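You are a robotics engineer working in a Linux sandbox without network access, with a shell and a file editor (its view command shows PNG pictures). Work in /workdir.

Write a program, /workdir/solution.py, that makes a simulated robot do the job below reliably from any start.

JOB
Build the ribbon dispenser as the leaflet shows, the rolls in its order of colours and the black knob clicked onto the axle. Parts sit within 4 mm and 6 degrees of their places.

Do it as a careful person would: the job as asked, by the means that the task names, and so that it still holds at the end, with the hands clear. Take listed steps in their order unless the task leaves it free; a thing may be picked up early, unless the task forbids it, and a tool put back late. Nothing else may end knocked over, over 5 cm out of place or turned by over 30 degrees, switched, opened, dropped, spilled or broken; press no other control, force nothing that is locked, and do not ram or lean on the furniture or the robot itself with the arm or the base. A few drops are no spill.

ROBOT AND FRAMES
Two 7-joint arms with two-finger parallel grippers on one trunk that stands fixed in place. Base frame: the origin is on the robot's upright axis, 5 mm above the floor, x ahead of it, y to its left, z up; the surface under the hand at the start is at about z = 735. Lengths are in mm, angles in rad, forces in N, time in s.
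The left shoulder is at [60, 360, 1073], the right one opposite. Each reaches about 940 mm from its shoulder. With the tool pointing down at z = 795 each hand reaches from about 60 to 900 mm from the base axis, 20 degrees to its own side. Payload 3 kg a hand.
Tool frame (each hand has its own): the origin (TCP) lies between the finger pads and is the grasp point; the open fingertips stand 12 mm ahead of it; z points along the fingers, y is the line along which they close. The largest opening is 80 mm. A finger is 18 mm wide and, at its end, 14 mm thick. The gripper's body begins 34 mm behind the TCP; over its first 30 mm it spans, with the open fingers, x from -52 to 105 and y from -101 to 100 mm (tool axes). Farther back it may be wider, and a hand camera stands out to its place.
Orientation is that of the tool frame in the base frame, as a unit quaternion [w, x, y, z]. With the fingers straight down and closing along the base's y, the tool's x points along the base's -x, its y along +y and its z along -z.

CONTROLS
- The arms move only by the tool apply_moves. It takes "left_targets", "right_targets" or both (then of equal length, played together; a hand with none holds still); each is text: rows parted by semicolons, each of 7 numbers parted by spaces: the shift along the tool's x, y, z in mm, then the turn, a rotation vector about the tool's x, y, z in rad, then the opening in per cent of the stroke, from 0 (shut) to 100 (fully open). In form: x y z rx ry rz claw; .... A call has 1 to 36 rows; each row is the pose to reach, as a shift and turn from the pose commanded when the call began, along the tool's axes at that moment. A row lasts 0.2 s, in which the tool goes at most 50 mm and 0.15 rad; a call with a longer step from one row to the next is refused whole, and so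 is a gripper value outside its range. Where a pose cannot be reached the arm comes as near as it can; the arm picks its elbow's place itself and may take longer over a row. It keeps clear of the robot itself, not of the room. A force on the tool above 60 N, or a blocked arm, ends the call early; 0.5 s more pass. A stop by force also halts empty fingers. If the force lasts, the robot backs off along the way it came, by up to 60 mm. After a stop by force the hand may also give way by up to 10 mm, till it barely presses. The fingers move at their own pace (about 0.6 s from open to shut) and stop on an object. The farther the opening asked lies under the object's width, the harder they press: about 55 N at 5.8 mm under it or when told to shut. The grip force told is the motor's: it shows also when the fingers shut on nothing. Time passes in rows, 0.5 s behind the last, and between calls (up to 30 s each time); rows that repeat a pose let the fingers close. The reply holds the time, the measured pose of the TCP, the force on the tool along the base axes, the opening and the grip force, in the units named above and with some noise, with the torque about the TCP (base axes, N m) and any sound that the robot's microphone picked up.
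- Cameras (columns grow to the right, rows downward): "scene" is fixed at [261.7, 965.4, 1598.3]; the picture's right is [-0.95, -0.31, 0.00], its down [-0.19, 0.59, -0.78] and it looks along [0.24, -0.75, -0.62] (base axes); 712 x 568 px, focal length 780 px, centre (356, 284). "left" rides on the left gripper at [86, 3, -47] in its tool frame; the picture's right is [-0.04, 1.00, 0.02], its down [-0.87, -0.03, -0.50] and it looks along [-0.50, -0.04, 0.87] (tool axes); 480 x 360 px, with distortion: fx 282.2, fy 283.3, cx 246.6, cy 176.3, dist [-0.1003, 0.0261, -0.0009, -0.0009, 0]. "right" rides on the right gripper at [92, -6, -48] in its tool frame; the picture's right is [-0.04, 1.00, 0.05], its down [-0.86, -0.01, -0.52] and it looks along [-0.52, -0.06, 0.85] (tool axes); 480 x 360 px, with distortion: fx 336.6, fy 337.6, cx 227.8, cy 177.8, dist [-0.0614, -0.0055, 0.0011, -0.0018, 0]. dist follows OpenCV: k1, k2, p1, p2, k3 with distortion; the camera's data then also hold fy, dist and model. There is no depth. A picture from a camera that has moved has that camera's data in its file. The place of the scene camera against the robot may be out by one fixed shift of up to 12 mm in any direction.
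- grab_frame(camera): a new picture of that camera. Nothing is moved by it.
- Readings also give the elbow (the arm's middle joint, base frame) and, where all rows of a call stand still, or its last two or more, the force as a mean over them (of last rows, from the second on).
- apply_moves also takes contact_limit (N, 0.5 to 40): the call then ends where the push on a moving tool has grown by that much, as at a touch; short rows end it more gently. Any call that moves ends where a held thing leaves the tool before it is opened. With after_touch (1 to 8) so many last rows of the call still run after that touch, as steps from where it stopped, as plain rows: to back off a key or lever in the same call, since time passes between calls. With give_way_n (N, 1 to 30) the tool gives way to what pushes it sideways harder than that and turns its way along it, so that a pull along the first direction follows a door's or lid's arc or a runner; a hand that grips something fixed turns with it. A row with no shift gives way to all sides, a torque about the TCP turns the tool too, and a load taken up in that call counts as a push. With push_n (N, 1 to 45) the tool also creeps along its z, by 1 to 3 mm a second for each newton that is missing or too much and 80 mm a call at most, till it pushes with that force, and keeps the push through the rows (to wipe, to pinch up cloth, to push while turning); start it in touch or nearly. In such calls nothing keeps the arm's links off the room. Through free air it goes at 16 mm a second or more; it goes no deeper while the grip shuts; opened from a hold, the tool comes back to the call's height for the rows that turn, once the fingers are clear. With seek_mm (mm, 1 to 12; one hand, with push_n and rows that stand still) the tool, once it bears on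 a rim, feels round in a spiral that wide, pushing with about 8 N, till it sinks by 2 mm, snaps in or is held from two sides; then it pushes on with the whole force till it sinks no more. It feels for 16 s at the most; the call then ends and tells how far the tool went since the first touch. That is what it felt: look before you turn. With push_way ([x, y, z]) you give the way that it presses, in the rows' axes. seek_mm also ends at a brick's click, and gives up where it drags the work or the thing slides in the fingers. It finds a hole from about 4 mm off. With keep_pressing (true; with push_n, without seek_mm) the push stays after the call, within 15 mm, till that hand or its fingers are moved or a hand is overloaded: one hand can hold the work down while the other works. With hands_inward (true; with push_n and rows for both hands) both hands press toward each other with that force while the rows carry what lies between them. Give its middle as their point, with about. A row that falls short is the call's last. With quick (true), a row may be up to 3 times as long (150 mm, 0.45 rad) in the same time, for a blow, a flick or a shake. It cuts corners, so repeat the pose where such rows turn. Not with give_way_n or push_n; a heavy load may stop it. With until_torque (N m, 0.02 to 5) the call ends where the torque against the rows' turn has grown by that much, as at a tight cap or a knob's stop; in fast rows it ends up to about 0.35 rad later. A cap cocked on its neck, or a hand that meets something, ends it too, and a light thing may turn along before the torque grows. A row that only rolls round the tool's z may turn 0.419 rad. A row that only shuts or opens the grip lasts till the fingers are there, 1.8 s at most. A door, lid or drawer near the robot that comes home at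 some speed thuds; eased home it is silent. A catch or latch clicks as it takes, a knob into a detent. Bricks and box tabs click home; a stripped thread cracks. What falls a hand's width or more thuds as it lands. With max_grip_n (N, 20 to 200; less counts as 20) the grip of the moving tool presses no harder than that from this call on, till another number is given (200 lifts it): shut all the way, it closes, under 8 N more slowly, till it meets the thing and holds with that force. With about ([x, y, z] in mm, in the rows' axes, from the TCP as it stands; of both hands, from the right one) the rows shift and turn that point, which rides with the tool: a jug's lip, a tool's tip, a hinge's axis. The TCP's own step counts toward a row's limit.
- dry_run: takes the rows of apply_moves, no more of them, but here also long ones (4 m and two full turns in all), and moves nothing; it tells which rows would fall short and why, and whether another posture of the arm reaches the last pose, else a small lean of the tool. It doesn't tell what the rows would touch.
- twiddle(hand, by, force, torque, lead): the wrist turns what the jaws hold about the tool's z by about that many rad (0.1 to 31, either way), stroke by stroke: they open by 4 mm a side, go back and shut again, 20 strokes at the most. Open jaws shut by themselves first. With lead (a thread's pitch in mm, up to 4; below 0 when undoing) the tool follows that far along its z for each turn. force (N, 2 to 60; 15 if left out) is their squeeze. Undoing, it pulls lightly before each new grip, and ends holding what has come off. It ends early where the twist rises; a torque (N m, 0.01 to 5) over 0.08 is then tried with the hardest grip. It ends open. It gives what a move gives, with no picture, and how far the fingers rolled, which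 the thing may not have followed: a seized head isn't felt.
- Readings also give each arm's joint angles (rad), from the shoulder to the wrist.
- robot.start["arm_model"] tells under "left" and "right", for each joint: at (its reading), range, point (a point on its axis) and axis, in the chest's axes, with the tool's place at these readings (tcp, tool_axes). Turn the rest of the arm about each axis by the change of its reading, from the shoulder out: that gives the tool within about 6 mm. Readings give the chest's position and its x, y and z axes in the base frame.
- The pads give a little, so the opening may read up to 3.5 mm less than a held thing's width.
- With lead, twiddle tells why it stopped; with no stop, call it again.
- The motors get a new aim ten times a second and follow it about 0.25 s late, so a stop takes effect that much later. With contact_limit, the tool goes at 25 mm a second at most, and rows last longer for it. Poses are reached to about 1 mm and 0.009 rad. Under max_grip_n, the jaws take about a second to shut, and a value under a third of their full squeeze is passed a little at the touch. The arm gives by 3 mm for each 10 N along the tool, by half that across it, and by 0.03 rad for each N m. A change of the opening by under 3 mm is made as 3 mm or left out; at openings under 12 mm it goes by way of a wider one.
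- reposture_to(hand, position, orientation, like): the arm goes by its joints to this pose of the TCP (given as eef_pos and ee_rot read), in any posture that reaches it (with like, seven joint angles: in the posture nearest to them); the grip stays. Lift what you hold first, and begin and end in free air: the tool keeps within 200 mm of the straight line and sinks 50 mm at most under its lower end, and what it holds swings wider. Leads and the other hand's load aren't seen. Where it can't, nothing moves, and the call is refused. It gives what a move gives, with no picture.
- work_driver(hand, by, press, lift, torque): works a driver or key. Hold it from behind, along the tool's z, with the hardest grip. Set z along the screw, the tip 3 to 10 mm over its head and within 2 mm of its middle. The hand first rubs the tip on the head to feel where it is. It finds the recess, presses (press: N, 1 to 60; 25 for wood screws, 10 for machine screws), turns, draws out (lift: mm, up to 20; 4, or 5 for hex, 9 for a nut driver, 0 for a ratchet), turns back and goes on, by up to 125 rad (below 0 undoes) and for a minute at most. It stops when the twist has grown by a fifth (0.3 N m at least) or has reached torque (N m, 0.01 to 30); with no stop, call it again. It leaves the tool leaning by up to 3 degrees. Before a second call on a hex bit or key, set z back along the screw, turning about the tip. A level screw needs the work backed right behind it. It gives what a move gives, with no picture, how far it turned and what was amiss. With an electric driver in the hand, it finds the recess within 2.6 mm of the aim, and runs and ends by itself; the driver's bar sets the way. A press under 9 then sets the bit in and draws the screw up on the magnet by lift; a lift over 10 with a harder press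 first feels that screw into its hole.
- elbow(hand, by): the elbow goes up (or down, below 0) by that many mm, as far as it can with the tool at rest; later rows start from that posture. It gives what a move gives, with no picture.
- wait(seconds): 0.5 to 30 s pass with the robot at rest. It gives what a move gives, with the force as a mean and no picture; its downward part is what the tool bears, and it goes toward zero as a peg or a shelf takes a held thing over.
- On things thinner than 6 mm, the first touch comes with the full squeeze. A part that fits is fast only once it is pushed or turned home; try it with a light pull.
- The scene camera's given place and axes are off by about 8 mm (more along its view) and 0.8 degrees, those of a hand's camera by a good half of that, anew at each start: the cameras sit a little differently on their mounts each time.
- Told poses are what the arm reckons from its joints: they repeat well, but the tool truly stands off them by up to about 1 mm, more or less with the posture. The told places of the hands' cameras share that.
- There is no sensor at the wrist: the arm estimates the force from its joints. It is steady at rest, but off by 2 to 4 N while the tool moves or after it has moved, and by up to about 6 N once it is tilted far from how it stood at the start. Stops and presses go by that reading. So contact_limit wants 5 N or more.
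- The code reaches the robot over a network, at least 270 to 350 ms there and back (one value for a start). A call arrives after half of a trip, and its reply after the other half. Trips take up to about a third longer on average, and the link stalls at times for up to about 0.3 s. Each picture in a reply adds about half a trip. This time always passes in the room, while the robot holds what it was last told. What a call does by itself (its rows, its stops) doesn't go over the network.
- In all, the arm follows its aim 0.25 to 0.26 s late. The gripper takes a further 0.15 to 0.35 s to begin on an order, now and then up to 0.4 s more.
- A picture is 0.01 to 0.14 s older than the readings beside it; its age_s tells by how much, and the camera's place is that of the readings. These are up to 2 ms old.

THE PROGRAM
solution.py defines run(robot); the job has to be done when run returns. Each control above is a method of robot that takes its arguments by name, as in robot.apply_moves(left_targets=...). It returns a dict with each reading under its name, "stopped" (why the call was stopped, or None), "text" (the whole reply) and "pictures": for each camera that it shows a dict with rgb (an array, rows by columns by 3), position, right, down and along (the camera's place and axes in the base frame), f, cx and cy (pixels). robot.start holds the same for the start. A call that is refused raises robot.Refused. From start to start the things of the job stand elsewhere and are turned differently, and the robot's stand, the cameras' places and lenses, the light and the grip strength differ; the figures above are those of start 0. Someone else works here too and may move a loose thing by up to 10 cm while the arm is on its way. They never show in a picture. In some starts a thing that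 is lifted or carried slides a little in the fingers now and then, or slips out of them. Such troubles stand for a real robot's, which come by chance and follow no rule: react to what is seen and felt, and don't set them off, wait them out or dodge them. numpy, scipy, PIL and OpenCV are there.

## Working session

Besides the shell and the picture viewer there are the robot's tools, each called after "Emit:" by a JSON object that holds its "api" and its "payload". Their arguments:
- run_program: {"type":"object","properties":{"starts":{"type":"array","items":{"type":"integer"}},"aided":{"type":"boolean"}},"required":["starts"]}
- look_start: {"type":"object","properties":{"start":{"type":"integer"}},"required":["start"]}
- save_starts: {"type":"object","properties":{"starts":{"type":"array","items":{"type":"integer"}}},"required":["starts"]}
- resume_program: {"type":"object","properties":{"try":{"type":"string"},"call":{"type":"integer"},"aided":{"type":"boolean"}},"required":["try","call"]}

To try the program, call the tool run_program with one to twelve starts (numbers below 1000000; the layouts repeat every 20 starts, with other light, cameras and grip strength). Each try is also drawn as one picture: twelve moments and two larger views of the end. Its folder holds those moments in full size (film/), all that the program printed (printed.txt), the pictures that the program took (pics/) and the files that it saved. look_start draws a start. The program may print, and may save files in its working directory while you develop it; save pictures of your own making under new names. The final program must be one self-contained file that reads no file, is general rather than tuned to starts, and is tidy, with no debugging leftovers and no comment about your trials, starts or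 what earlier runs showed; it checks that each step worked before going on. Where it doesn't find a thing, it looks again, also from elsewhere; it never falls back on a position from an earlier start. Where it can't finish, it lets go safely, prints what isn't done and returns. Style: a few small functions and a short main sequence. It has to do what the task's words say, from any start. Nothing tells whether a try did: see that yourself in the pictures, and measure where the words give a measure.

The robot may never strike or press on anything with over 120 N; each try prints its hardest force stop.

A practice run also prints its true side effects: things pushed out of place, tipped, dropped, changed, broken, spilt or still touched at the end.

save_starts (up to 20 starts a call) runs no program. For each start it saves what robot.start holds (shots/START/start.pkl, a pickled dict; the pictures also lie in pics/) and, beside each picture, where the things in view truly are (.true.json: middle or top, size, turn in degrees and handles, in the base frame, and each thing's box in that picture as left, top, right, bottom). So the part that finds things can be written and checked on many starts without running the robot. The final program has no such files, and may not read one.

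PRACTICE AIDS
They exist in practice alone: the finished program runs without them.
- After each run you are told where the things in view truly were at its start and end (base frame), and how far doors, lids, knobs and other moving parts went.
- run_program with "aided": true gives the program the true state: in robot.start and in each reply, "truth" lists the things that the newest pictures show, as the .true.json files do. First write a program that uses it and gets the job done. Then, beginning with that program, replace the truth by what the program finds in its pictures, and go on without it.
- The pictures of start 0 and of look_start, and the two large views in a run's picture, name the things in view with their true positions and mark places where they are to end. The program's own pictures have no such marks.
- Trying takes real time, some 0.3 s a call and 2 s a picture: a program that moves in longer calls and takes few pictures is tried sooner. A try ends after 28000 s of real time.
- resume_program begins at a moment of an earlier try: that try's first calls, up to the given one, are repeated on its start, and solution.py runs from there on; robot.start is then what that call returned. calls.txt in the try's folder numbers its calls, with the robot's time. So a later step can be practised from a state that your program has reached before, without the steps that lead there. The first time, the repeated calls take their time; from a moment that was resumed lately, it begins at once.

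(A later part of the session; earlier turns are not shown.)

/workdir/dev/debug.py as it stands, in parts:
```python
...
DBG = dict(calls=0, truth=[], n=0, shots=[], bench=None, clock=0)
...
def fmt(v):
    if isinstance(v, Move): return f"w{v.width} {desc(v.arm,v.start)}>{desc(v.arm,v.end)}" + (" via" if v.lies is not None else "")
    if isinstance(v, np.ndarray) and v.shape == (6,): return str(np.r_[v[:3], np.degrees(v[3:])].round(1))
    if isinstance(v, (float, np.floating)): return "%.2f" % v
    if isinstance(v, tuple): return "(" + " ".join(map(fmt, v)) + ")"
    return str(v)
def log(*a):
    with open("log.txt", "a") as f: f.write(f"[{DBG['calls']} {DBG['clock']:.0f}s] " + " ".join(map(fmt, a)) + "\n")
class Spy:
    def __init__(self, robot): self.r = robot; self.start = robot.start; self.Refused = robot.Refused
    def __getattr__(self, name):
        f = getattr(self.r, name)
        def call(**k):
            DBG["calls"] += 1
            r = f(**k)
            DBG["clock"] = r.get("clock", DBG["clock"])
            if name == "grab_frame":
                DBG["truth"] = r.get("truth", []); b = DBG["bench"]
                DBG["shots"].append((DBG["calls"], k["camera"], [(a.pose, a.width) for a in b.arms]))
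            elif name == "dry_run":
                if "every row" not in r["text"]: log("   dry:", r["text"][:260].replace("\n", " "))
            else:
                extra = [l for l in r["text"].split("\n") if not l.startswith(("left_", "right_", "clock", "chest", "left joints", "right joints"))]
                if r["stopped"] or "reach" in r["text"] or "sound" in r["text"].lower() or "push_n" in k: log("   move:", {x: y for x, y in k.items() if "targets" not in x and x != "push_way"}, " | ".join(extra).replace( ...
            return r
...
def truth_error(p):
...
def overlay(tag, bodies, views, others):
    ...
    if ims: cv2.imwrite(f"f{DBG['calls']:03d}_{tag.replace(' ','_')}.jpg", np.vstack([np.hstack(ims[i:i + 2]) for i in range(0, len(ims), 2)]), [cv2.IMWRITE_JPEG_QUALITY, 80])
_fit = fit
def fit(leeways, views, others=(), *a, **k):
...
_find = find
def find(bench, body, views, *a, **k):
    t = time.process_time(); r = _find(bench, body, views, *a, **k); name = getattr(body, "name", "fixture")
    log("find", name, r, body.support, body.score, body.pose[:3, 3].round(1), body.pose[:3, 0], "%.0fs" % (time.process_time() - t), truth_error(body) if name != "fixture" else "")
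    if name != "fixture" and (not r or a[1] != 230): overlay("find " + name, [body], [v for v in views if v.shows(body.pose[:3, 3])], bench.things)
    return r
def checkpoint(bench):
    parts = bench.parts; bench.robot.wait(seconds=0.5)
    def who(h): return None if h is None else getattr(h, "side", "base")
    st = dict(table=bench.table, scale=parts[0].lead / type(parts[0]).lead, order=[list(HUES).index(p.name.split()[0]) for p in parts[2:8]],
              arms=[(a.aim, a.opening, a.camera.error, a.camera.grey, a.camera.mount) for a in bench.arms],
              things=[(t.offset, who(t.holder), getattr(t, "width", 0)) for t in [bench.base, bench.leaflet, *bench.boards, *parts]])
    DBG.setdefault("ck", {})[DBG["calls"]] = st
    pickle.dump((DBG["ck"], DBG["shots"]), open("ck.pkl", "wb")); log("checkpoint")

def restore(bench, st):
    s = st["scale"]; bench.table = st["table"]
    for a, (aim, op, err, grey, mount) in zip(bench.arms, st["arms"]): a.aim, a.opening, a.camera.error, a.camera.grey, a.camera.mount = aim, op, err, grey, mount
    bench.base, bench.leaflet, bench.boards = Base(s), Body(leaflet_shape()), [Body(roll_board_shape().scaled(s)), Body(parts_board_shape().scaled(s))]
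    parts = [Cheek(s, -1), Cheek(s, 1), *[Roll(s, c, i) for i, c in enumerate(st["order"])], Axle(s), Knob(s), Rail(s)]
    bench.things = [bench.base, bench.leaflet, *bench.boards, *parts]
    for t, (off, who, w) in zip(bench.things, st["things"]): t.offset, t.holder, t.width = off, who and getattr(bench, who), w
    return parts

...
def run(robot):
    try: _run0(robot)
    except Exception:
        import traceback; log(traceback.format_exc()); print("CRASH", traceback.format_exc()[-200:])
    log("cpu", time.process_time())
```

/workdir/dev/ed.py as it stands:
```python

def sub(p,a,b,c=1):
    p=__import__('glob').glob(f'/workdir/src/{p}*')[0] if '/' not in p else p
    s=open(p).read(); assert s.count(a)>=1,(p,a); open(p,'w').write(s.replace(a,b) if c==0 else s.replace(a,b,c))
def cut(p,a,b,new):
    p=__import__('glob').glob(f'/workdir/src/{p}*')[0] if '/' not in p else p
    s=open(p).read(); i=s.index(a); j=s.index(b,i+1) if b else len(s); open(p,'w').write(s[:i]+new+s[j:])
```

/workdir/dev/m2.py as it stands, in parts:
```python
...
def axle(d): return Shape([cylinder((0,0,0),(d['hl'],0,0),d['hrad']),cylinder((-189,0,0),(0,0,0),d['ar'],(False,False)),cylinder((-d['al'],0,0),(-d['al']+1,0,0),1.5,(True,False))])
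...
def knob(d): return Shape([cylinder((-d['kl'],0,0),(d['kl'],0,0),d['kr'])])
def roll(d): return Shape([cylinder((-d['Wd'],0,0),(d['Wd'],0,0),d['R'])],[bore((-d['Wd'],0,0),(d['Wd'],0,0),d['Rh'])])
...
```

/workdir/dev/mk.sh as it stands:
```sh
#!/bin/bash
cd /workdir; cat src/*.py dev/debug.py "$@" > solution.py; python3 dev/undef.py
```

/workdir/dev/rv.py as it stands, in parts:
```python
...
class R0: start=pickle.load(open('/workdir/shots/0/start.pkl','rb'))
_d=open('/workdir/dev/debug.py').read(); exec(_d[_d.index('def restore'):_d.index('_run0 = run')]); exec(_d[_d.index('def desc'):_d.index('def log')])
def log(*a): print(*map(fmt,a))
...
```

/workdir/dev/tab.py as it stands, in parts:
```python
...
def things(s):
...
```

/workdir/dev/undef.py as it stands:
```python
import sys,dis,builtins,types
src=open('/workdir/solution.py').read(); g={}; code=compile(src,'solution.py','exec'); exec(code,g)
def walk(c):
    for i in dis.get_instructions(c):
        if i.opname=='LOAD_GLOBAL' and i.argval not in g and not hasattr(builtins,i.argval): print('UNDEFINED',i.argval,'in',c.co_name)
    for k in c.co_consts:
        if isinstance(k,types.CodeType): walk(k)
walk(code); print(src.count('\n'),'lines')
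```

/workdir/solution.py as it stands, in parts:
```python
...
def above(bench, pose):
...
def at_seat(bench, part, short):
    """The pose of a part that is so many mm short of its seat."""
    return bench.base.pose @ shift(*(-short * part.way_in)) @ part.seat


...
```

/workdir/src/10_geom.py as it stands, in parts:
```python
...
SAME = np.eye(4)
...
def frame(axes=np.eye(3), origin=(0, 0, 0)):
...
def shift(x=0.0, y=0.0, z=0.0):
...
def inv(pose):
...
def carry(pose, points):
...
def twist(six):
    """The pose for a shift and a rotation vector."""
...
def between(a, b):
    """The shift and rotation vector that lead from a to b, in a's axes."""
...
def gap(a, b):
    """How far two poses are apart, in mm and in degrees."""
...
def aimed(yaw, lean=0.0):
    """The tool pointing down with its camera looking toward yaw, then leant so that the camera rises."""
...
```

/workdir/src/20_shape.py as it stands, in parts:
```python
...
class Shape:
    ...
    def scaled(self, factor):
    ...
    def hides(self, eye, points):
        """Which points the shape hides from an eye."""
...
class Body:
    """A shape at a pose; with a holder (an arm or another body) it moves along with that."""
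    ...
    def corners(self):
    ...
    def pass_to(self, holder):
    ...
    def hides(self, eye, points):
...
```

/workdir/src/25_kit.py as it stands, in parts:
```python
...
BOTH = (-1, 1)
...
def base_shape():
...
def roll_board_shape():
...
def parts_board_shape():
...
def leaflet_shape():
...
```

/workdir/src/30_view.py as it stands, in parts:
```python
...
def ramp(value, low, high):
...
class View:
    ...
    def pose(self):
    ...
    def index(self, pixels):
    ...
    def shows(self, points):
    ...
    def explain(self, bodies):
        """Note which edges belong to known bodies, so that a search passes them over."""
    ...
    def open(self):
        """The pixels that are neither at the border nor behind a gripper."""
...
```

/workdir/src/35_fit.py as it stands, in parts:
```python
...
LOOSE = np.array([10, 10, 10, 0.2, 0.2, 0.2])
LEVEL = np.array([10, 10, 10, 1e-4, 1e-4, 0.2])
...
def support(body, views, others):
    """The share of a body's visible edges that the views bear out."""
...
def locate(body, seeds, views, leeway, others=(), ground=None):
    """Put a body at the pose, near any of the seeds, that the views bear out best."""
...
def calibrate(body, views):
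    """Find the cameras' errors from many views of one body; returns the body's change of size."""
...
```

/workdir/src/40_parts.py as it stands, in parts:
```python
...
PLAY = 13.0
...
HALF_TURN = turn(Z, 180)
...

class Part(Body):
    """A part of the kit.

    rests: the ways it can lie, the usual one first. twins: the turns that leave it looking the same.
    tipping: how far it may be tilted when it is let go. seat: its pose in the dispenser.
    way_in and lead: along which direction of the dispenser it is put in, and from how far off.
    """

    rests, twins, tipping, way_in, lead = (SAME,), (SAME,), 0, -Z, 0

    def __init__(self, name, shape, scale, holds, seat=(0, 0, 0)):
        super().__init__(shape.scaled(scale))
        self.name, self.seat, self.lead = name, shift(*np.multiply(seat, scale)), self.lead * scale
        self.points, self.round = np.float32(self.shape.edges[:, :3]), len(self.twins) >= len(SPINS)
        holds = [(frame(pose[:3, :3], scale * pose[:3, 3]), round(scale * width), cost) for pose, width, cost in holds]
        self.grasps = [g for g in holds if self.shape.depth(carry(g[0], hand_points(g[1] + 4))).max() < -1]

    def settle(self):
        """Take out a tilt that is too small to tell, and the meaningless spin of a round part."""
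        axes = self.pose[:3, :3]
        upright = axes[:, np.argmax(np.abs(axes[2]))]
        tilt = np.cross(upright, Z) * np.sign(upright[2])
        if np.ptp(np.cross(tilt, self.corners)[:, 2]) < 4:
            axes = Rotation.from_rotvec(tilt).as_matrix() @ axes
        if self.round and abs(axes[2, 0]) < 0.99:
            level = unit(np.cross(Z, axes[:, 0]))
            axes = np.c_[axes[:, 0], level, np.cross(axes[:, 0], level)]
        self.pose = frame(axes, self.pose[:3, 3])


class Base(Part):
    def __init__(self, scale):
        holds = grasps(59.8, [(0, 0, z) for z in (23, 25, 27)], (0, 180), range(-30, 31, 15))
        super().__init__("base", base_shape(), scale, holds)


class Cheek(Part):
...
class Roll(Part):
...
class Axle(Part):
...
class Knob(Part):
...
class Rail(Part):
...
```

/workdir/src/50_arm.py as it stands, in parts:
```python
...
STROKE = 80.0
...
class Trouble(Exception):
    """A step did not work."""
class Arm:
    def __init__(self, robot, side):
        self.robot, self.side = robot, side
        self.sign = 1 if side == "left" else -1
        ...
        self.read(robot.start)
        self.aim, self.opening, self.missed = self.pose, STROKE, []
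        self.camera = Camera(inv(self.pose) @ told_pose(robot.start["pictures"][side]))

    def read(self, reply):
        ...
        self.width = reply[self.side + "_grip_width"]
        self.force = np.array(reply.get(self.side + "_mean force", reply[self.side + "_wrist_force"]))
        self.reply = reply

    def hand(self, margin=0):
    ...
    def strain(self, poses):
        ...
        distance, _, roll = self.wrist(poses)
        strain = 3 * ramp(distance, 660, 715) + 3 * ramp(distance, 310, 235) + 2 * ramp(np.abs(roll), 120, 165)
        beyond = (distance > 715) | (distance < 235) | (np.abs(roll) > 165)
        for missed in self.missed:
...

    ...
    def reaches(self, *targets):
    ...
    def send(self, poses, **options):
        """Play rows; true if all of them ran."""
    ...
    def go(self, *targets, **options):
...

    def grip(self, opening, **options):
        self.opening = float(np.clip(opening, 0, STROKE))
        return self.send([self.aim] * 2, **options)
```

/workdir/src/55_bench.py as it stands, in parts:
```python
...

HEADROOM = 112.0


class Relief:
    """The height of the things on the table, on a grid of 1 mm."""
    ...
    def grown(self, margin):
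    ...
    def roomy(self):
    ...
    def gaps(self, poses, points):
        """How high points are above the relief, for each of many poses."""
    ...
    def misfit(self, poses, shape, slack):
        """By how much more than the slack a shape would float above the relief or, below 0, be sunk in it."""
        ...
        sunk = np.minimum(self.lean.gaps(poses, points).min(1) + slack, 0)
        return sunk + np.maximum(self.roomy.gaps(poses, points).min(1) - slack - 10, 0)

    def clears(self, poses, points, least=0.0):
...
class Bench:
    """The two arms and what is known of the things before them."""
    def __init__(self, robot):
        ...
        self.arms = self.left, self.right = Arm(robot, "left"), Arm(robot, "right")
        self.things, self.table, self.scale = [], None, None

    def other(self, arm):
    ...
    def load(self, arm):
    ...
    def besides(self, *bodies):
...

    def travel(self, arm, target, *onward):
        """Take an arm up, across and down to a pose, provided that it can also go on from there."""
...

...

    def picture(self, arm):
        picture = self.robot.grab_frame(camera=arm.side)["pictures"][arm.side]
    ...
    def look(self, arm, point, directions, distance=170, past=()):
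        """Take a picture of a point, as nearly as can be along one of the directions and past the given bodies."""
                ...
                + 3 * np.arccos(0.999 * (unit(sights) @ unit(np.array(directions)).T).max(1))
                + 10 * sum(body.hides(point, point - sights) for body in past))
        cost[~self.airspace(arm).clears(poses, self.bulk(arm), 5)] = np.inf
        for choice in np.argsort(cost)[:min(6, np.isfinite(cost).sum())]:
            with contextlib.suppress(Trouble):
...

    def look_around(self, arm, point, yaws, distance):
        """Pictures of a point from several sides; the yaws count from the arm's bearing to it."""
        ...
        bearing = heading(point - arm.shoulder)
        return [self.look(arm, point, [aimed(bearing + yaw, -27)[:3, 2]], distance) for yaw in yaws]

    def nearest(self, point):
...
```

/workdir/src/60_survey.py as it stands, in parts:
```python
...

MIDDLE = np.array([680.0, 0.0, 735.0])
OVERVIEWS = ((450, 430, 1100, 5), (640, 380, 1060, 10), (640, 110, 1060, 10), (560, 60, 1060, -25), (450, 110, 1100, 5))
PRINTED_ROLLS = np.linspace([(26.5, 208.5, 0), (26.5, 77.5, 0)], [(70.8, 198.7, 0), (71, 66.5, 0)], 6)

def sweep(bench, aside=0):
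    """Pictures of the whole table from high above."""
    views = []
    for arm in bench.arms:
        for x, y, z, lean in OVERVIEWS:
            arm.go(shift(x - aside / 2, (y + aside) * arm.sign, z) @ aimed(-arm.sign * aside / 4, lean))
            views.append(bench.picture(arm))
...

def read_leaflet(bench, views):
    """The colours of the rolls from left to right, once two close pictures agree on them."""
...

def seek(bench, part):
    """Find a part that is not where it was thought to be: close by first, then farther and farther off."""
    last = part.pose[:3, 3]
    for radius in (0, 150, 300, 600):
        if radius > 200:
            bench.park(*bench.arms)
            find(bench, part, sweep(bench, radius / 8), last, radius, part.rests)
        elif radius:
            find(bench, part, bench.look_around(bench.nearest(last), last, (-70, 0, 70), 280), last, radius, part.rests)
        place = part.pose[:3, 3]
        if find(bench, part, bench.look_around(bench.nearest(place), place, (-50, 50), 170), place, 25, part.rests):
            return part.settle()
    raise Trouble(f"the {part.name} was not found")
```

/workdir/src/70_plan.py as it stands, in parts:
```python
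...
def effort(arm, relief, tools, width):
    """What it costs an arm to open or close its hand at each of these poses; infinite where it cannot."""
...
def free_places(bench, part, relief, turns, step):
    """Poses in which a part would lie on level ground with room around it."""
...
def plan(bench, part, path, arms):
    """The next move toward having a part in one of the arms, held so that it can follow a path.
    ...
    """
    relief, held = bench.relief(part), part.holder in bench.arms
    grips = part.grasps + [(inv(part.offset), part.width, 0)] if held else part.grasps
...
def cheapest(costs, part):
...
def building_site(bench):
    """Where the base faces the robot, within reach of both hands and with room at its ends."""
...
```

```bash
cd /workdir && python3 - <<'E'
exec(open('dev/ed.py').read())
# ---- arm
sub('50','''        self.aim, self.opening, self.missed = self.pose, STROKE, []''','''        self.aim, self.opening, self.missed, self.posture = self.pose, STROKE, [], None''')
sub('50','''        self.force = np.array(reply.get(self.side + "_mean force", reply[self.side + "_wrist_force"]))
        self.reply = reply''','''        self.joints, self.reply = reply[self.side + "_joint angles"], reply''')
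sub('50','2 * ramp(np.abs(roll), 120, 165)','3 * ramp(np.abs(roll), 100, 160)')
sub('50','(np.abs(roll) > 165)','(np.abs(roll) > 160)')
sub('50','''    def grip(self, opening, **options):
        self.opening = float(np.clip(opening, 0, STROKE))
        return self.send([self.aim] * 2, **options)
''','''    def grip(self, opening):
        self.opening = float(np.clip(opening, 0, STROKE))
        self.send([self.aim] * 2)

    def relax(self):
        """Take up the usual posture at home again, if the elbow has wandered from it."""
        self.posture = self.posture or list(self.joints)
        if np.abs(np.subtract(self.joints, self.posture)).max() > 0.35:
            orientation = np.roll(Rotation.from_matrix(self.home[:3, :3]).as_quat(), 1).tolist()
            with contextlib.suppress(self.robot.Refused):
                self.read(self.robot.reposture_to(hand=self.side, position=self.home[:3, 3].tolist(),
                                                  orientation=orientation, like=self.posture))
                self.aim = self.pose if self.reply["stopped"] else self.home
''')
# ---- bench
cut('55','    def travel(','    def picture(','''    def above(self, pose, height=130):
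        return shift(z=max(0, self.table + height - pose[2, 3])) @ pose

    def travel(self, arm, target, *onward):
        """Take an arm up, across and down to a pose, provided that it can also go on from there."""
        for way in itertools.islice(self.routes(arm, target), 3):
            if arm.reaches(*way, *onward):
                return arm.go(*way)
        arm.missed += [target, *onward]
        raise Trouble(f"the {arm.side} arm found no way")

    def routes(self, arm, target):
        """The lowest clear way to a pose, then ways that swing nearer to the robot."""
        airspace, bulk = self.airspace(arm), self.bulk(arm)
        for back in (0, 120, 240):
            for height in (130, 160, 200, 260, 340):
                up, over = self.above(arm.aim, height), self.above(target, height)
                way = [up, *[shift(-back * ramp(pose[0, 3], 350, 750)) @ pose for pose in (up, over) if back], over]
                if airspace.clears(np.array(arm.way(way, 0.5)[len(arm.way([up], 0.5)):]), bulk).all():
                    yield way + [target]
                    break

    def park(self, *arms):
        for arm in arms:
            if gap(arm.aim, arm.home)[0] > 5:
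                arm.move(*next(self.routes(arm, arm.home), [self.above(arm.aim, 300)]))
                if arm.pose[2, 3] > self.table + HEADROOM + 70:
                    arm.relax()

''')
sub('55','''                + 10 * sum(body.hides(point, point - sights) for body in past))
''','''                + 10 * sum(body.hides(point, point - sights) for body in past)
                + 20 * ramp(arm.sign * (poses[:, 1] - self.other(arm).pose[1]) @ [0, 0, -180, 1], 280, 200))
''')
sub('55','''    def look_around(self, arm, point, yaws, distance):''','''    def look_around(self, arm, point, yaws, distance, past=()):''')
sub('55','''[aimed(bearing + yaw, -27)[:3, 2]], distance) for''','''[aimed(bearing + yaw, -27)[:3, 2]], distance, past) for''')
# ---- parts
sub('40','''class Part(Body):''','''class Fixture(Body):
    """One of the large things that stand level on the table."""

    rests, leeway = (SAME,), LEVEL

    def __init__(self, name, shape, guess):
        super().__init__(shape, shift(*guess))
        self.name = name


class Part(Body):''')
sub('40','''    rests, twins, tipping, way_in, lead = (SAME,), (SAME,), 0, -Z, 0''','''    rests, leeway, twins, tipping, way_in, lead = (SAME,), LOOSE, (SAME,), 0, -Z, 0''')
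sub('40','''class Base(Part):
''','''class Base(Part):
    leeway = LEVEL

''')
# ---- survey
cut('60','def find(','def read_leaflet(','''def find(bench, body, views, radius, rests=(SAME,), heights=(0, 6, 6, 12)):
    """Search the views for a body within a radius of where it was thought to be; true if the match is sound."""
    count, random = int(np.clip(0.7 * radius ** 2 * len(rests), 3000, 150000)), np.random.default_rng(0)
    ground, before = Relief(bench.besides(body), bench.table + min(heights)), body.pose
    seeds = np.array(rests)[random.integers(len(rests), size=count)]
    seeds[:, :3, :3] = Rotation.from_rotvec(random.uniform(0, 2 * np.pi, (count, 1)) * Z).as_matrix() @ seeds[:, :3, :3]
    seeds[:, :2, 3] = before[:2, 3] + random.uniform(-radius, radius, (count, 2))
    seeds[:, 2, 3] = bench.table + random.choice(heights, count) - (seeds[:, 2, :3] @ body.shape.corners.T).min(1)
    seeds[:, 2, 3] -= ground.misfit(seeds, body.shape, 11)
    for view in views:
        view.explain(bench.besides(body))
    locate(body, seeds, views, body.leeway, bench.things, ground)
    sound = body.support > 0.58 and body.support * body.score > 0.14
    log("find", body, sound, radius, views)
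    if not sound:
        body.pose = before
    elif body not in bench.things:
        bench.things.append(body)
    return sound


def find_fixture(bench, body, views, heights=(0,)):
    """Find one of the large things, looking again from elsewhere if need be."""
    for aside in (0, 60, 120):
        if find(bench, body, sweep(bench, aside) if aside else views, 300 + aside, heights=heights):
            return body
    raise Trouble(f"the {body.name} was not found")


def measure_base(bench, views):
    """Find the base and the leaflet; the base tells the table's height, the kit's size and the cameras' errors."""
    bench.table, scale = MIDDLE[2], 0.96
    rough = find_fixture(bench, Fixture("base", base_shape().scaled(scale), MIDDLE), views, range(-15, 25))
    bench.table, centre = rough.pose[2, 3], rough.pose[:3, 3]
    bench.leaflet = find_fixture(bench, Fixture("leaflet", leaflet_shape(), MIDDLE + 300 * X), views[3::5], (-12, -6, 0, 6))
    close = [view for arm in bench.arms for view in bench.look_around(arm, centre, (-90, -40, 0, 40, 90), 170)]
    bench.scale = scale * calibrate(rough, [view for view in views if view.shows(centre)] + close)
    bench.base = bench.things[0] = Base(bench.scale)
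    bench.base.pose, bench.table = rough.pose, rough.pose[2, 3]


def survey(bench):
    """Find the things on the table; returns the parts in the order in which the leaflet adds them."""
    views = sweep(bench)
    measure_base(bench, views)
    scale = bench.scale
    bench.boards = [find_fixture(bench, Fixture("board", shape.scaled(scale), MIDDLE + 300 * side * Y), views)
                    for shape, side in ((roll_board_shape(), 1), (parts_board_shape(), -1))]
    rolls = [Roll(scale, colour, pocket) for pocket, colour in enumerate(read_leaflet(bench, views))]
    cheeks, rest = [Cheek(scale, end) for end in BOTH], [Axle(scale), Knob(scale), Rail(scale)]
    for board, parts in zip(bench.boards, (rolls, rest[::-1] + cheeks)):
        find_on_board(bench, board, parts, views)
    return cheeks + rolls + rest


def find_on_board(bench, board, parts, views):
    centre = board.pose[:3, 3]
    views = [view for view in views if view.shows(centre)][:2]
    for yaws in ((-60, 0, 60), (-110, -30, 30, 110)):
        missing = [part for part in parts if part not in bench.things]
        close = bench.look_around(bench.nearest(centre), centre, yaws, 290) if missing else []
        for part in missing:
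            part.holder, part.offset = board, SAME
            if find(bench, part, close + views, 230, part.rests[:1]):
                part.settle()


''')
sub('60','''    views = []
    for arm in bench.arms:
        for x, y, z, lean in OVERVIEWS:''','''    views = []
    bench.park(*bench.arms)
    for arm in bench.arms:
        for x, y, z, lean in () if bench.load(arm) else OVERVIEWS:''')
sub('55','self.things, self.table, self.scale = [], None, None','self.things, self.table = [], MIDDLE[2]')
sub('55','HEADROOM = 112.0\n','MIDDLE = np.array([680.0, 0.0, 735.0])\nHEADROOM = 112.0\n')
sub('60','MIDDLE = np.array([680.0, 0.0, 735.0])\n','')
sub('60','bench.table, scale = MIDDLE[2], 0.96','scale = 0.96')
cut('60','def seek(',None,'''def seek(bench, part):
    """Find a part anew: where it was thought to be first, then farther and farther off."""
    def pictures(yaws, distance):
        spot = np.r_[part.pose[:2, 3], bench.table + 25]
        return bench.look_around(bench.nearest(spot), spot, yaws, distance)

    for radius in (0, 150, 300, 600):
        if radius:
            views = sweep(bench, radius / 8) if radius > 200 else pictures((-75, 0, 75), 290)
        if not radius or find(bench, part, views, radius, part.rests):
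            if find(bench, part, pictures((-50, 50), 180), 25, part.rests):
                return part.settle()
    raise Trouble(f"the {part.name} was not found")


def take_stock(bench):
    """Look over the whole table, and find anew whatever is no longer where it was."""
    views = sweep(bench)
    for thing in bench.besides(bench.base):
        if not thing.held and support(thing, views, bench.things) < 0.45:
            with contextlib.suppress(Trouble):
                seek(bench, thing) if isinstance(thing, Part) else find_fixture(bench, thing, views)


''')
sub('55','''np.maximum(self.roomy.gaps(poses, points).min(1) - slack - 10, 0)''','''np.maximum(self.roomy.gaps(poses, points).min(1) - slack - 40, 0)''')
sub('70','held = bench.relief(part), part.holder in bench.arms','held = bench.relief(part), part.held')
E
cat > src/80_hand.py <<'E'
# ---------------------------------------------------------------- handling parts

LYING = np.array([5, 5, 0.3, 0.003, 0.003, 0.1])
NUDGED = np.array([3, 3, 0.1, 0.001, 0.001, 0.01])
IN_HAND = np.array([3, 0.5, 3, 0.03, 0.1, 0.03])
SLID = np.array([6, 0, 10, 0, 0.25, 0])
TOUCH = 8


def leeway_of(body, leeway, axes=SAME):
    """A leeway given along other axes, in the body's own."""
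    return (np.abs(inv(body.pose) @ axes)[:3, :3] @ leeway.reshape(2, 3).T).T.ravel()


def follow(bench, body, views, leeway):
    """Follow a body that may have been pushed a little; false, and no change, if the views don't show it there."""
    before = body.pose
    fit({body: leeway_of(body, leeway)}, views, bench.things)
    if body.support < 0.5:
        body.pose = before
    return body.support >= 0.5


def hover(bench, arm, *path):
    bench.travel(arm, bench.above(shift(z=55) @ path[0]), *path)


def pick(bench, part, move):
    """Look at a part once more from above, then take it and lift it."""
    arm, expected = move.arm, part.pose
    bench.park(bench.other(arm))
    arm.opening = STROKE
    hover(bench, arm, move.start)
    views = [bench.picture(arm)]
    if part.holder in bench.boards:
        follow(bench, part.holder, views, NUDGED)
    there = follow(bench, part, views, LYING)
    log("pick", part, gap(expected, part.pose))
    if not there or max(gap(expected, part.pose)) > 5:
        raise Trouble(f"the {part.name} is not where it was seen")
    tool, arm.opening = part.pose @ inv(expected) @ move.start, move.width + PLAY
    arm.go(shift(z=60) @ tool)
    arm.go(tool, contact_limit=TOUCH)
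    arm.grip(0)
    if abs(arm.width - move.width) > 4:
        raise Trouble(f"the fingers did not close on the {part.name}")
    part.holder, part.offset, part.width = arm, inv(tool) @ part.pose, round(arm.width)
    arm.go(shift(z=30) @ tool, stride=0.2)


def release(arm, part):
    part.pass_to(None)
    arm.grip(arm.width + PLAY)
    arm.move(shift(z=40) @ arm.aim, stride=0.3)
    arm.opening = STROKE


def watch_grip(bench, arm, part, views):
    """Measure how a part sits in the fingers now; true if it has not slid far."""
    before, leeway = part.pose, leeway_of(part, IN_HAND, arm.pose)
    slides = np.random.default_rng(0).normal(size=(1500, 6)) * SLID
    slid = Body(part.shape, holder=arm)
    locate(slid, arm.pose @ np.array([twist(six) for six in slides]) @ part.offset, views, leeway, bench.besides(part))
    fit({part: leeway}, views, bench.things)
    log("grip", part, between(before, part.pose), slid.support, slid.score, between(before, slid.pose), arm.width, part.width)
    if slid.support > max(part.support + 0.15, 0.6):
        part.pose = slid.pose
    elif part.support < 0.4:
        part.pose = before
    if abs(arm.width - part.width) > 2.5:
        raise Trouble(f"the {part.name} has slipped in the fingers")
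    return max(gap(before, part.pose)) < 4


def pictures_of_held(bench, arm, part):
    """The holding hand's picture; for the long axle also the other hand's, from the side and from above."""
    views = [bench.picture(arm)]
    if isinstance(part, Axle):
        across, past = arm.pose[:3, 1], [arm.hand(), *bench.besides(part)]
        for ways in ((across, -across), (-Z,)):
            views.append(bench.look(bench.other(arm), carry(part.pose, -70 * X), ways, past=past))
    return views


def fetch(bench, part, path, arms):
    """Bring a part above the start of a path, held by one of the arms so that it can follow it; returns that arm."""
    for _ in range(10):
        move = plan(bench, part, path, arms)
        log("plan", part.name, move)
        arm = move.arm
        if not part.held:
            pick(bench, part, move)
        if move.lies is None:
            part.offset = inv(move.end) @ path[-1]
            hover(bench, arm, path[0] @ inv(part.offset), move.end)
            if watch_grip(bench, arm, part, pictures_of_held(bench, arm, part)):
                return arm
        else:
            hover(bench, arm, move.end)
            if watch_grip(bench, arm, part, [bench.picture(arm)]):
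                lay_down(bench, arm, part, move)
    raise Trouble(f"the {part.name} could not be turned into the right grasp")


def lay_down(bench, arm, part, move):
    arm.move(shift(z=-1) @ move.end, contact_limit=TOUCH)
    release(arm, part)
    part.pose = move.lies
    seek(bench, part)
    if isinstance(part, Knob) and part.pose[:3, 0] @ move.lies[:3, 0] < -0.5:
        part.pose = part.pose @ HALF_TURN


def set_aside(bench, arm, part):
    """Put a part down on a free spot by touch, just as it hangs in the fingers."""
    relief = bench.relief(part)
    tools = free_places(bench, part, relief.grown(15), [frame(part.pose[:3, :3])], 25) @ inv(part.offset)
    costs = effort(arm, relief, tools[:, None], part.width)[:, 0] + np.linalg.norm(tools[:, :3, 3] - MIDDLE, axis=1) / 100
    tool = tools[cheapest(costs, part)]
    hover(bench, arm, tool)
    arm.move(shift(z=-10) @ tool, contact_limit=TOUCH)
    release(arm, part)


def withdraw(bench, arm):
    """Lift a hand out from among the things; it keeps only what it is known to hold."""
    part = bench.load(arm)
    if part and arm.width < 2.5:
        part.pass_to(None)
    if not bench.load(arm):
        arm.grip(arm.width + 8)
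    arm.move(bench.above(arm.aim), stride=0.3)
    if not bench.load(arm):
        arm.opening = STROKE


E
cat > src/90_steps.py <<'E'
# ---------------------------------------------------------------- the leaflet's steps

AXLE_SHORT = 15.0
TRIES = 6


def at_seat(bench, part, short):
    """The pose of a part that is so many mm short of its seat."""
    return bench.base.pose @ shift(*(-short * part.way_in)) @ part.seat


def tool_at(bench, part, short):
    return at_seat(bench, part, short) @ inv(part.offset)


def shortfall(bench, part):
    return -between(at_seat(bench, part, 0), part.pose)[:3] @ part.way_in


def line_up(bench, part, arms, short=0):
    """Fetch a part and hold it just before its way in, measured against the base; returns the arm."""
    path = [at_seat(bench, part, off) for off in np.linspace(part.lead, short, 2 + int(part.lead / 20))]
    arm = fetch(bench, part, path, arms)
    arm.go(tool_at(bench, part, part.lead + 3), contact_limit=TOUCH)
    views = pictures_of_held(bench, arm, part)
    before = bench.base.pose
    if not follow(bench, bench.base, views, LYING):
        raise Trouble("the base is not where it was seen")
    if not watch_grip(bench, arm, part, views):
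        raise Trouble(f"the {part.name} has slid in the fingers")
    log("sight", bench.base, between(before, bench.base.pose))
    arm.go(tool_at(bench, part, part.lead - 2), contact_limit=TOUCH)
    return arm


def press(bench, arm, part, force, **options):
    way = (inv(arm.aim) @ bench.base.pose)[:3, :3] @ part.way_in
    arm.send([arm.aim] * 5, push_n=force, push_way=way.tolist(), **options)
    log("press", between(at_seat(bench, part, 0), part.pose))


def confirm(bench, arm, part, point):
    """Look whether a part sits in its place; from then on it belongs to the base."""
    views, trials = bench.look_around(arm, point, (-40, 40), 170), []
    part.pose = at_seat(bench, part, 0)
    follow(bench, bench.base, views, LYING)
    for short in (0, 4, 8, 12):
        part.pose = at_seat(bench, part, short)
        fit({part: LOOSE / 4}, views, bench.things, (4, 3, 2, 2))
        trials.append((part.support - short / 200, part.pose))
    part.support, part.pose = max(trials, key=lambda trial: trial[0])
    off = between(at_seat(bench, part, 0), part.pose) * [1, 1, 1, not part.round, 1, 1]
    log("check", part, bench.base.support, off, np.array([t[0] for t in trials]), views)
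    if part.support < 0.45 or np.linalg.norm(off[:3]) > 3.5 or np.degrees(np.linalg.norm(off[3:])) > 5.5:
        raise Trouble(f"the {part.name} does not sit in its place")
    part.holder, part.offset = bench.base, part.seat


def set_out(bench, base):
    site = building_site(bench)
    arm = fetch(bench, base, [site], bench.arms)
    arm.move(shift(z=-2) @ site @ inv(base.offset), contact_limit=TOUCH)
    release(arm, base)
    seek(bench, base)


def put_in(bench, part):
    """Lower a cheek into its slot, a roll into its pocket or the rail onto the pins."""
    arm = line_up(bench, part, bench.arms)
    arm.move(tool_at(bench, part, -1), contact_limit=TOUCH)
    log("in", between(at_seat(bench, part, 0), part.pose))
    if shortfall(bench, part) > 5:
        press(bench, arm, part, 12, seek_mm=3)
    if shortfall(bench, part) > 7:
        raise Trouble(f"the {part.name} did not go in")
    release(arm, part)
    confirm(bench, arm, part, part.pose[:3, 3])


def thread(bench, axle):
    """Push the axle through the cheeks and rolls while the left camera watches that the base stays put."""
    arm, base = line_up(bench, axle, [bench.right], AXLE_SHORT), bench.base
    bench.look(bench.left, carry(base.pose, (-70, 0, 20)), [base.pose[:3, 0] - Z])
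    for short in (axle.lead - 25, AXLE_SHORT):
        before, went = base.pose, arm.move(tool_at(bench, axle, short), contact_limit=TOUCH)
        seen = follow(bench, base, [bench.picture(bench.left)], LYING)
        log("in", between(at_seat(bench, axle, 0), axle.pose), base, between(before, base.pose))
        if not (went and seen and shortfall(bench, axle) < short + 3):
            arm.move(shift(*base.pose[:3, 0] * (axle.lead - shortfall(bench, axle))) @ arm.aim, stride=0.3)
            raise Trouble("the axle did not go through")
    release(arm, axle)
    with backing(bench, axle):
        pass
    confirm(bench, arm, axle, carry(at_seat(bench, axle, 0), 90 * X))


@contextlib.contextmanager
def backing(bench, axle):
    """Push the axle's head home with the side of the shut right fingers, and stay behind it meanwhile."""
    arm, behind = bench.right, shift(axle.shape.corners[:, 0].max() + 9, 0, 2) @ aimed(180)
    start, end = (at_seat(bench, axle, short) @ behind for short in (AXLE_SHORT + 10, -1))
    arm.opening = 0
    hover(bench, arm, start, end)
    arm.go(start, contact_limit=TOUCH)
    arm.move(end, contact_limit=TOUCH)
    yield
    arm.go(start, shift(z=50) @ start, stride=0.3)
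    arm.opening = STROKE


def click_on(bench, knob):
    """Press the knob onto the axle's tip while the right hand holds against the axle's head."""
    arm = line_up(bench, knob, [bench.left], 2)
    with backing(bench, next(thing for thing in bench.things if isinstance(thing, Axle))):
        checkpoint(bench)
        arm.move(tool_at(bench, knob, -2), contact_limit=TOUCH)
        log("in", between(at_seat(bench, knob, 0), knob.pose))
        press(bench, arm, knob, 45, seek_mm=3)
        release(arm, knob)
    confirm(bench, arm, knob, knob.pose[:3, 3])


def recover(bench, part, thorough):
    """After a step has failed: get the hands clear and find out anew how things lie."""
    for arm in bench.arms:
        withdraw(bench, arm)
    if part.held and (thorough or abs(part.holder.width - part.width) > 2.5):
        set_aside(bench, part.holder, part)
    if thorough:
        take_stock(bench)
    for thing in dict.fromkeys((bench.base, part)):
        if not thing.held:
            seek(bench, thing)


def persist(step, bench, part):
    for arm in bench.arms:
        arm.missed = []
    for attempt in range(TRIES):
        try:
            if attempt:
                recover(bench, part, thorough=attempt % 2 == 0)
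            bench.park(*bench.arms)
            return step(bench, part)
        except (Trouble, bench.robot.Refused) as trouble:
            log("TROUBLE", trouble)
            reason = trouble
    raise Trouble(reason)


def run(robot):
    bench = Bench(robot)
    parts = bench.parts = survey(bench)
    checkpoint(bench)
    persist(set_out, bench, bench.base)
    for part in parts:
        if part.holder is not bench.base:
            checkpoint(bench)
            persist({Axle: thread, Knob: click_on}.get(type(part), put_in), bench, part)
    bench.park(*bench.arms)
    checkpoint(bench)
E
python3 - <<'E'
exec(open('/workdir/dev/ed.py').read())
p='/workdir/dev/debug.py'
sub(p,'''    if isinstance(v, np.ndarray) and v.shape == (6,)''','''    if isinstance(v, Body): return f"{v.name} s{v.support:.2f}" + (f" e{truth_error(v)}" if DBG["truth"] and isinstance(v, Part) else "")
    if isinstance(v, np.ndarray) and v.shape == (6,)''')
sub(p,'''def log(*a):
''','''def log(*a):
    if isinstance(a[-1], list) and isinstance(a[-1][0], View):
        b, views, a = a[1], a[-1], a[:-1]
        if a[0] == "find": a += (b.score, b.pose[:3, 3].round(1), b.pose[:3, 0])
        if a[0] != "find" or not a[2] or a[3] not in (230, 300): overlay(a[0] + " " + b.name, [b], [v for v in views if v.shows(b.pose[:3, 3])] or views, DBG["bench"].things)
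''')
cut(p,'_fit = fit','def checkpoint','''_follow = follow
def follow(bench, body, views, leeway):
    r = _follow(bench, body, views, leeway)
    if isinstance(body, Part): overlay("follow " + body.name, [body], views, bench.things)
    return r
_watch = watch_grip
def watch_grip(bench, arm, part, views):
    try: return _watch(bench, arm, part, views)
    finally: overlay("grip " + part.name, [part], views, bench.things)
''')
sub(p,'''DBG["shots"].append((DBG["calls"], k["camera"], [(a.pose, a.width) for a in b.arms]))''','''DBG["shots"].append((DBG["calls"], k["camera"], [(a.pose, a.width) for a in b.arms], DBG["truth"], state(b) if hasattr(b, "parts") else None))''')
sub(p,'''def checkpoint(bench):
    parts = bench.parts; bench.robot.wait(seconds=0.5)
    def who(h): return None if h is None else getattr(h, "side", "base")
    st = dict(''','''def state(bench):
    parts = bench.parts
    def who(h): return None if h is None else bench.boards.index(h) if h in bench.boards else getattr(h, "side", "base")
    return dict(''')
sub(p,'''a.camera.mount) for a in bench.arms],''','''a.camera.mount) for a in bench.arms], posture=[a.posture for a in bench.arms],''')
sub(p,'''    DBG.setdefault("ck", {})[DBG["calls"]] = st
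    pickle.dump((DBG["ck"], DBG["shots"]), open("ck.pkl", "wb")); log("checkpoint")''','''def checkpoint(bench):
    bench.robot.wait(seconds=0.5)
    DBG.setdefault("ck", {})[DBG["calls"]] = state(bench); log("checkpoint")''')
sub(p,'''    log("cpu", time.process_time())''','''    pickle.dump((DBG.get("ck"), DBG["shots"]), open("ck.pkl", "wb")); log("cpu", time.process_time())''')
sub(p,'''Base(s), Body(leaflet_shape()), [Body(roll_board_shape().scaled(s)), Body(parts_board_shape().scaled(s))]''','''Base(s), Fixture("leaflet", leaflet_shape(), X), [Fixture("board", roll_board_shape().scaled(s), X), Fixture("board", parts_board_shape().scaled(s), X)]
    bench.scale = s
    for a, p in zip(bench.arms, st.get("posture", ())): a.posture = p''')
sub(p,'''off, who and getattr(bench, who), w''','''off, bench.boards[who] if isinstance(who, int) else who and getattr(bench, who), w''')
sub(p,'''        import traceback; log(traceback.format_exc());''','''        import traceback; log("CRASH", traceback.format_exc()[-700:]);''')
E
dev/mk.sh
```

```text
1660 lines
```

Emit:
{"api": "run_program", "payload": {"starts": [0,11,14,5], "aided": true}}

```text
start 0: the program ran to its end; ended at 666 s after 322 calls; force stops 0; side effects: ribbon cheek0 is still touched; picture: runs/013_start0/film.png
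truly, at the start (base frame, mm): ribbon dispenser base middle [602.0, 1.0, 749.0], turned -5.0 degrees; ribbon roll middle [639.0, 200.0, 763.0], turned 11.0 degrees; ribbon roll middle [540.0, 291.0, 765.0], turned -144.0 degrees; ribbon roll middle [537.0, 340.0, 765.0], turned -148.0 degrees; ribbon roll middle [543.0, 243.0, 765.0], turned -144.0 degrees; ribbon roll middle [645.0, 322.0, 765.0], turned -144.0 degrees; ribbon roll middle [648.0, 274.0, 765.0], turned -148.0 degrees; wooden cheek middle [665.0, -319.0, 779.0], turned 74.0 degrees; wooden cheek middle [645.0, -390.0, 779.0], turned 74.0 degrees; steel axle middle [557.0, -339.0, 752.0], turned 164.0 degrees; wooden rail middle [444.0, -380.0, 749.0], turned -106.0 degrees; black end knob middle [584.0, -369.0, 748.0], turned -49.0 degrees; parts board middle [592.0, 283.0, 747.0], turned -86.0 degrees; parts board middle [576.0, -342.0, 744.0], turned -106.0 degrees
truly, at the end (base frame, mm): ribbon dispenser base middle [584.0, -12.0, 749.0], turned -89.0 degrees; ribbon roll middle [639.0, 200.0, 763.0], turned 11.0 degrees; ribbon roll middle [540.0, 291.0, 765.0], turned -144.0 degrees; ribbon roll middle [537.0, 340.0, 765.0], turned -148.0 degrees; ribbon roll middle [543.0, 243.0, 765.0], turned -144.0 degrees; ribbon roll middle [645.0, 322.0, 765.0], turned -144.0 degrees; ribbon roll middle [648.0, 274.0, 765.0], turned -148.0 degrees; wooden cheek middle [595.0, 67.0, 796.0], turned -88.0 degrees; wooden cheek middle [645.0, -390.0, 779.0], turned 74.0 degrees; steel axle middle [557.0, -339.0, 752.0], turned 164.0 degrees; wooden rail middle [444.0, -380.0, 749.0], turned -106.0 degrees; black end knob middle [584.0, -369.0, 748.0], turned -49.0 degrees; parts board middle [592.0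, 283.0, 747.0], turned -86.0 degrees; leaflet middle [935.0, 36.0, 867.0], turned -90.0 degrees; parts board middle [576.0, -342.0, 744.0], turned -106.0 degrees
CRASH ouble: the left arm did not get there: stopped in row 1 (left hand): the force on the tool changed by as much as was asked; the commanded pose now lies on the row's line, as far along as the tool got

start 11: the program ran to its end; ended at 1467 s after 748 calls; force stops 0; side effects: none; picture: runs/013_start11/film.png
truly, at the start (base frame, mm): ribbon dispenser base middle [756.0, -157.0, 760.0], turned -147.0 degrees; ribbon roll middle [783.0, 93.0, 778.0], turned -22.0 degrees; ribbon roll middle [679.0, 177.0, 778.0], turned 166.0 degrees; ribbon roll middle [791.0, 193.0, 778.0], turned -7.0 degrees; ribbon roll middle [787.0, 143.0, 778.0], turned -7.0 degrees; ribbon roll middle [675.0, 127.0, 778.0], turned 5.0 degrees; ribbon roll middle [683.0, 227.0, 778.0], turned -132.0 degrees; wooden cheek middle [807.0, -415.0, 792.0], turned 99.0 degrees; wooden cheek middle [813.0, -468.0, 792.0], turned 88.0 degrees; steel axle middle [712.0, -438.0, 764.0], turned 178.0 degrees; wooden rail middle [606.0, -471.0, 763.0], turned 75.0 degrees; black end knob middle [832.0, -518.0, 760.0], turned 48.0 degrees; parts board middle [732.0, -436.0, 755.0], turned -92.0 degrees; parts board middle [731.0, 161.0, 758.0], turned -95.0 degrees
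truly, at the end (base frame, mm): ribbon dispenser base middle [614.0, -100.0, 760.0], turned -107.0 degrees; ribbon roll middle [640.0, -41.0, 781.0], turned 163.0 degrees; ribbon roll middle [632.0, -67.0, 781.0], turned -17.0 degrees; ribbon roll middle [625.0, -91.0, 781.0], turned -17.0 degrees; ribbon roll middle [618.0, -114.0, 781.0], turned -17.0 degrees; ribbon roll middle [611.0, -138.0, 781.0], turned -17.0 degrees; ribbon roll middle [604.0, -162.0, 781.0], turned 163.0 degrees; wooden cheek middle [645.0, -23.0, 795.0], turned 73.0 degrees; wooden cheek middle [598.0, -181.0, 795.0], turned 73.0 degrees; steel axle middle [617.0, -117.0, 780.0], turned -17.0 degrees; wooden rail middle [605.0, -470.0, 763.0], turned 75.0 degrees; black end knob middle [832.0, -518.0, 760.0], turned 48.0 degrees; parts board middle [732.0, -436.0, 755.0], turned -92.0 degrees
CRASH ~~~~~~^^^^^^^^^^^^^^^^^^^^^^^^^^^^^^^^^^^^^^^^^^^^^^^^^^^^^^^^^^^^^^^^^^^^^
  File "solution.py", line 1552, in persist
    raise Trouble(reason)
<run_path>.Trouble: the axle is not where it was seen

start 14: the program ran to its end; ended at 2069 s after 1012 calls; force stops 0; side effects: none; picture: runs/013_start14/film.png
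truly, at the start (base frame, mm): ribbon dispenser base middle [778.0, -52.0, 757.0], turned -117.0 degrees; ribbon roll middle [697.0, 193.0, 775.0], turned -6.0 degrees; ribbon roll middle [814.0, 206.0, 775.0], turned 16.0 degrees; ribbon roll middle [820.0, 258.0, 775.0], turned -9.0 degrees; ribbon roll middle [703.0, 245.0, 775.0], turned 27.0 degrees; ribbon roll middle [808.0, 155.0, 775.0], turned -5.0 degrees; ribbon roll middle [709.0, 297.0, 775.0], turned -9.0 degrees; wooden cheek middle [862.0, -380.0, 789.0], turned 91.0 degrees; wooden cheek middle [862.0, -460.0, 789.0], turned 91.0 degrees; steel axle middle [757.0, -434.0, 761.0], turned -180.0 degrees; wooden rail middle [670.0, -447.0, 762.0], turned 88.0 degrees; black end knob middle [877.0, -546.0, 756.0], turned -16.0 degrees; parts board middle [756.0, 226.0, 755.0], turned -97.0 degrees
truly, at the end (base frame, mm): ribbon dispenser base middle [640.0, -15.0, 757.0], turned -94.0 degrees; ribbon roll middle [653.0, 49.0, 778.0], turned -4.0 degrees; ribbon roll middle [651.0, 23.0, 778.0], turned -4.0 degrees; ribbon roll middle [649.0, -4.0, 778.0], turned -4.0 degrees; ribbon roll middle [647.0, -29.0, 778.0], turned -4.0 degrees; ribbon roll middle [645.0, -56.0, 779.0], turned -4.0 degrees; ribbon roll middle [643.0, -82.0, 779.0], turned 176.0 degrees; wooden cheek middle [641.0, -101.0, 793.0], turned 86.0 degrees; wooden cheek middle [654.0, 69.0, 793.0], turned 86.0 degrees; steel axle middle [646.0, -27.0, 778.0], turned 175.0 degrees; wooden rail middle [670.0, -446.0, 762.0], turned 88.0 degrees; black end knob middle [662.0, 144.0, 756.0], turned -103.0 degrees; parts board middle [756.0, 227.0, 755.0], turned -97.0 degrees; leaflet middle [1073.0, -101.0, 875.0], turned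 -88.0 degrees
CRASH ~~~~~^^^^^^^^^^^^^^^^^^^^^^^^^^^^^^^^^^^^^^^^^^^^^^^^^^^^^^^^^^^^^^^^^^^^^
  File "solution.py", line 1552, in persist
    raise Trouble(reason)
<run_path>.Trouble: the knob does not sit in its place

start 5: the program ran to its end; ended at 1166 s after 569 calls; force stops 0; side effects: none; picture: runs/013_start5/film.png
truly, at the start (base frame, mm): ribbon dispenser base middle [599.0, 157.0, 753.0], turned -142.0 degrees; ribbon roll middle [650.0, 361.0, 770.0], turned 7.0 degrees; ribbon roll middle [532.0, 420.0, 770.0], turned 7.0 degrees; ribbon roll middle [538.0, 371.0, 770.0], turned 7.0 degrees; ribbon roll middle [637.0, 459.0, 770.0], turned 7.0 degrees; ribbon roll middle [525.0, 470.0, 770.0], turned 7.0 degrees; ribbon roll middle [644.0, 410.0, 770.0], turned 7.0 degrees; wooden cheek middle [704.0, -226.0, 784.0], turned 85.0 degrees; wooden cheek middle [723.0, -279.0, 784.0], turned 92.0 degrees; steel axle middle [615.0, -251.0, 755.0], turned -136.0 degrees; wooden rail middle [508.0, -119.0, 752.0], turned 83.0 degrees; black end knob middle [711.0, -177.0, 753.0], turned 59.0 degrees; parts board middle [585.0, 415.0, 751.0], turned -83.0 degrees
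truly, at the end (base frame, mm): ribbon dispenser base middle [606.0, 0.0, 753.0], turned -93.0 degrees; ribbon roll middle [617.0, 61.0, 774.0], turned 177.0 degrees; ribbon roll middle [615.0, 36.0, 774.0], turned -3.0 degrees; ribbon roll middle [614.0, 11.0, 774.0], turned -3.0 degrees; ribbon roll middle [613.0, -13.0, 774.0], turned -3.0 degrees; ribbon roll middle [612.0, -37.0, 774.0], turned -3.0 degrees; ribbon roll middle [611.0, -62.0, 774.0], turned 177.0 degrees; wooden cheek middle [617.0, 81.0, 788.0], turned -93.0 degrees; wooden cheek middle [611.0, -82.0, 788.0], turned 87.0 degrees; steel axle middle [519.0, 101.0, 746.0], turned 111.0 degrees; wooden rail middle [510.0, -118.0, 752.0], turned 84.0 degrees; black end knob middle [712.0, -175.0, 753.0], turned 60.0 degrees; parts board middle [585.0, 415.0, 751.0], turned -82.0 degrees; parts board middle [645.0, -249.0, 748.0], turned -88.0 degrees
CRASH ~~~~~~^^^^^^^^^^^^^^^^^^^^^^^^^^^^^^^^^^^^^^^^^^^^^^^^^^^^^^^^^^^^^^^^^^^^^
  File "solution.py", line 1552, in persist
    raise Trouble(reason)
<run_path>.Trouble: the axle is not where it was seen
```

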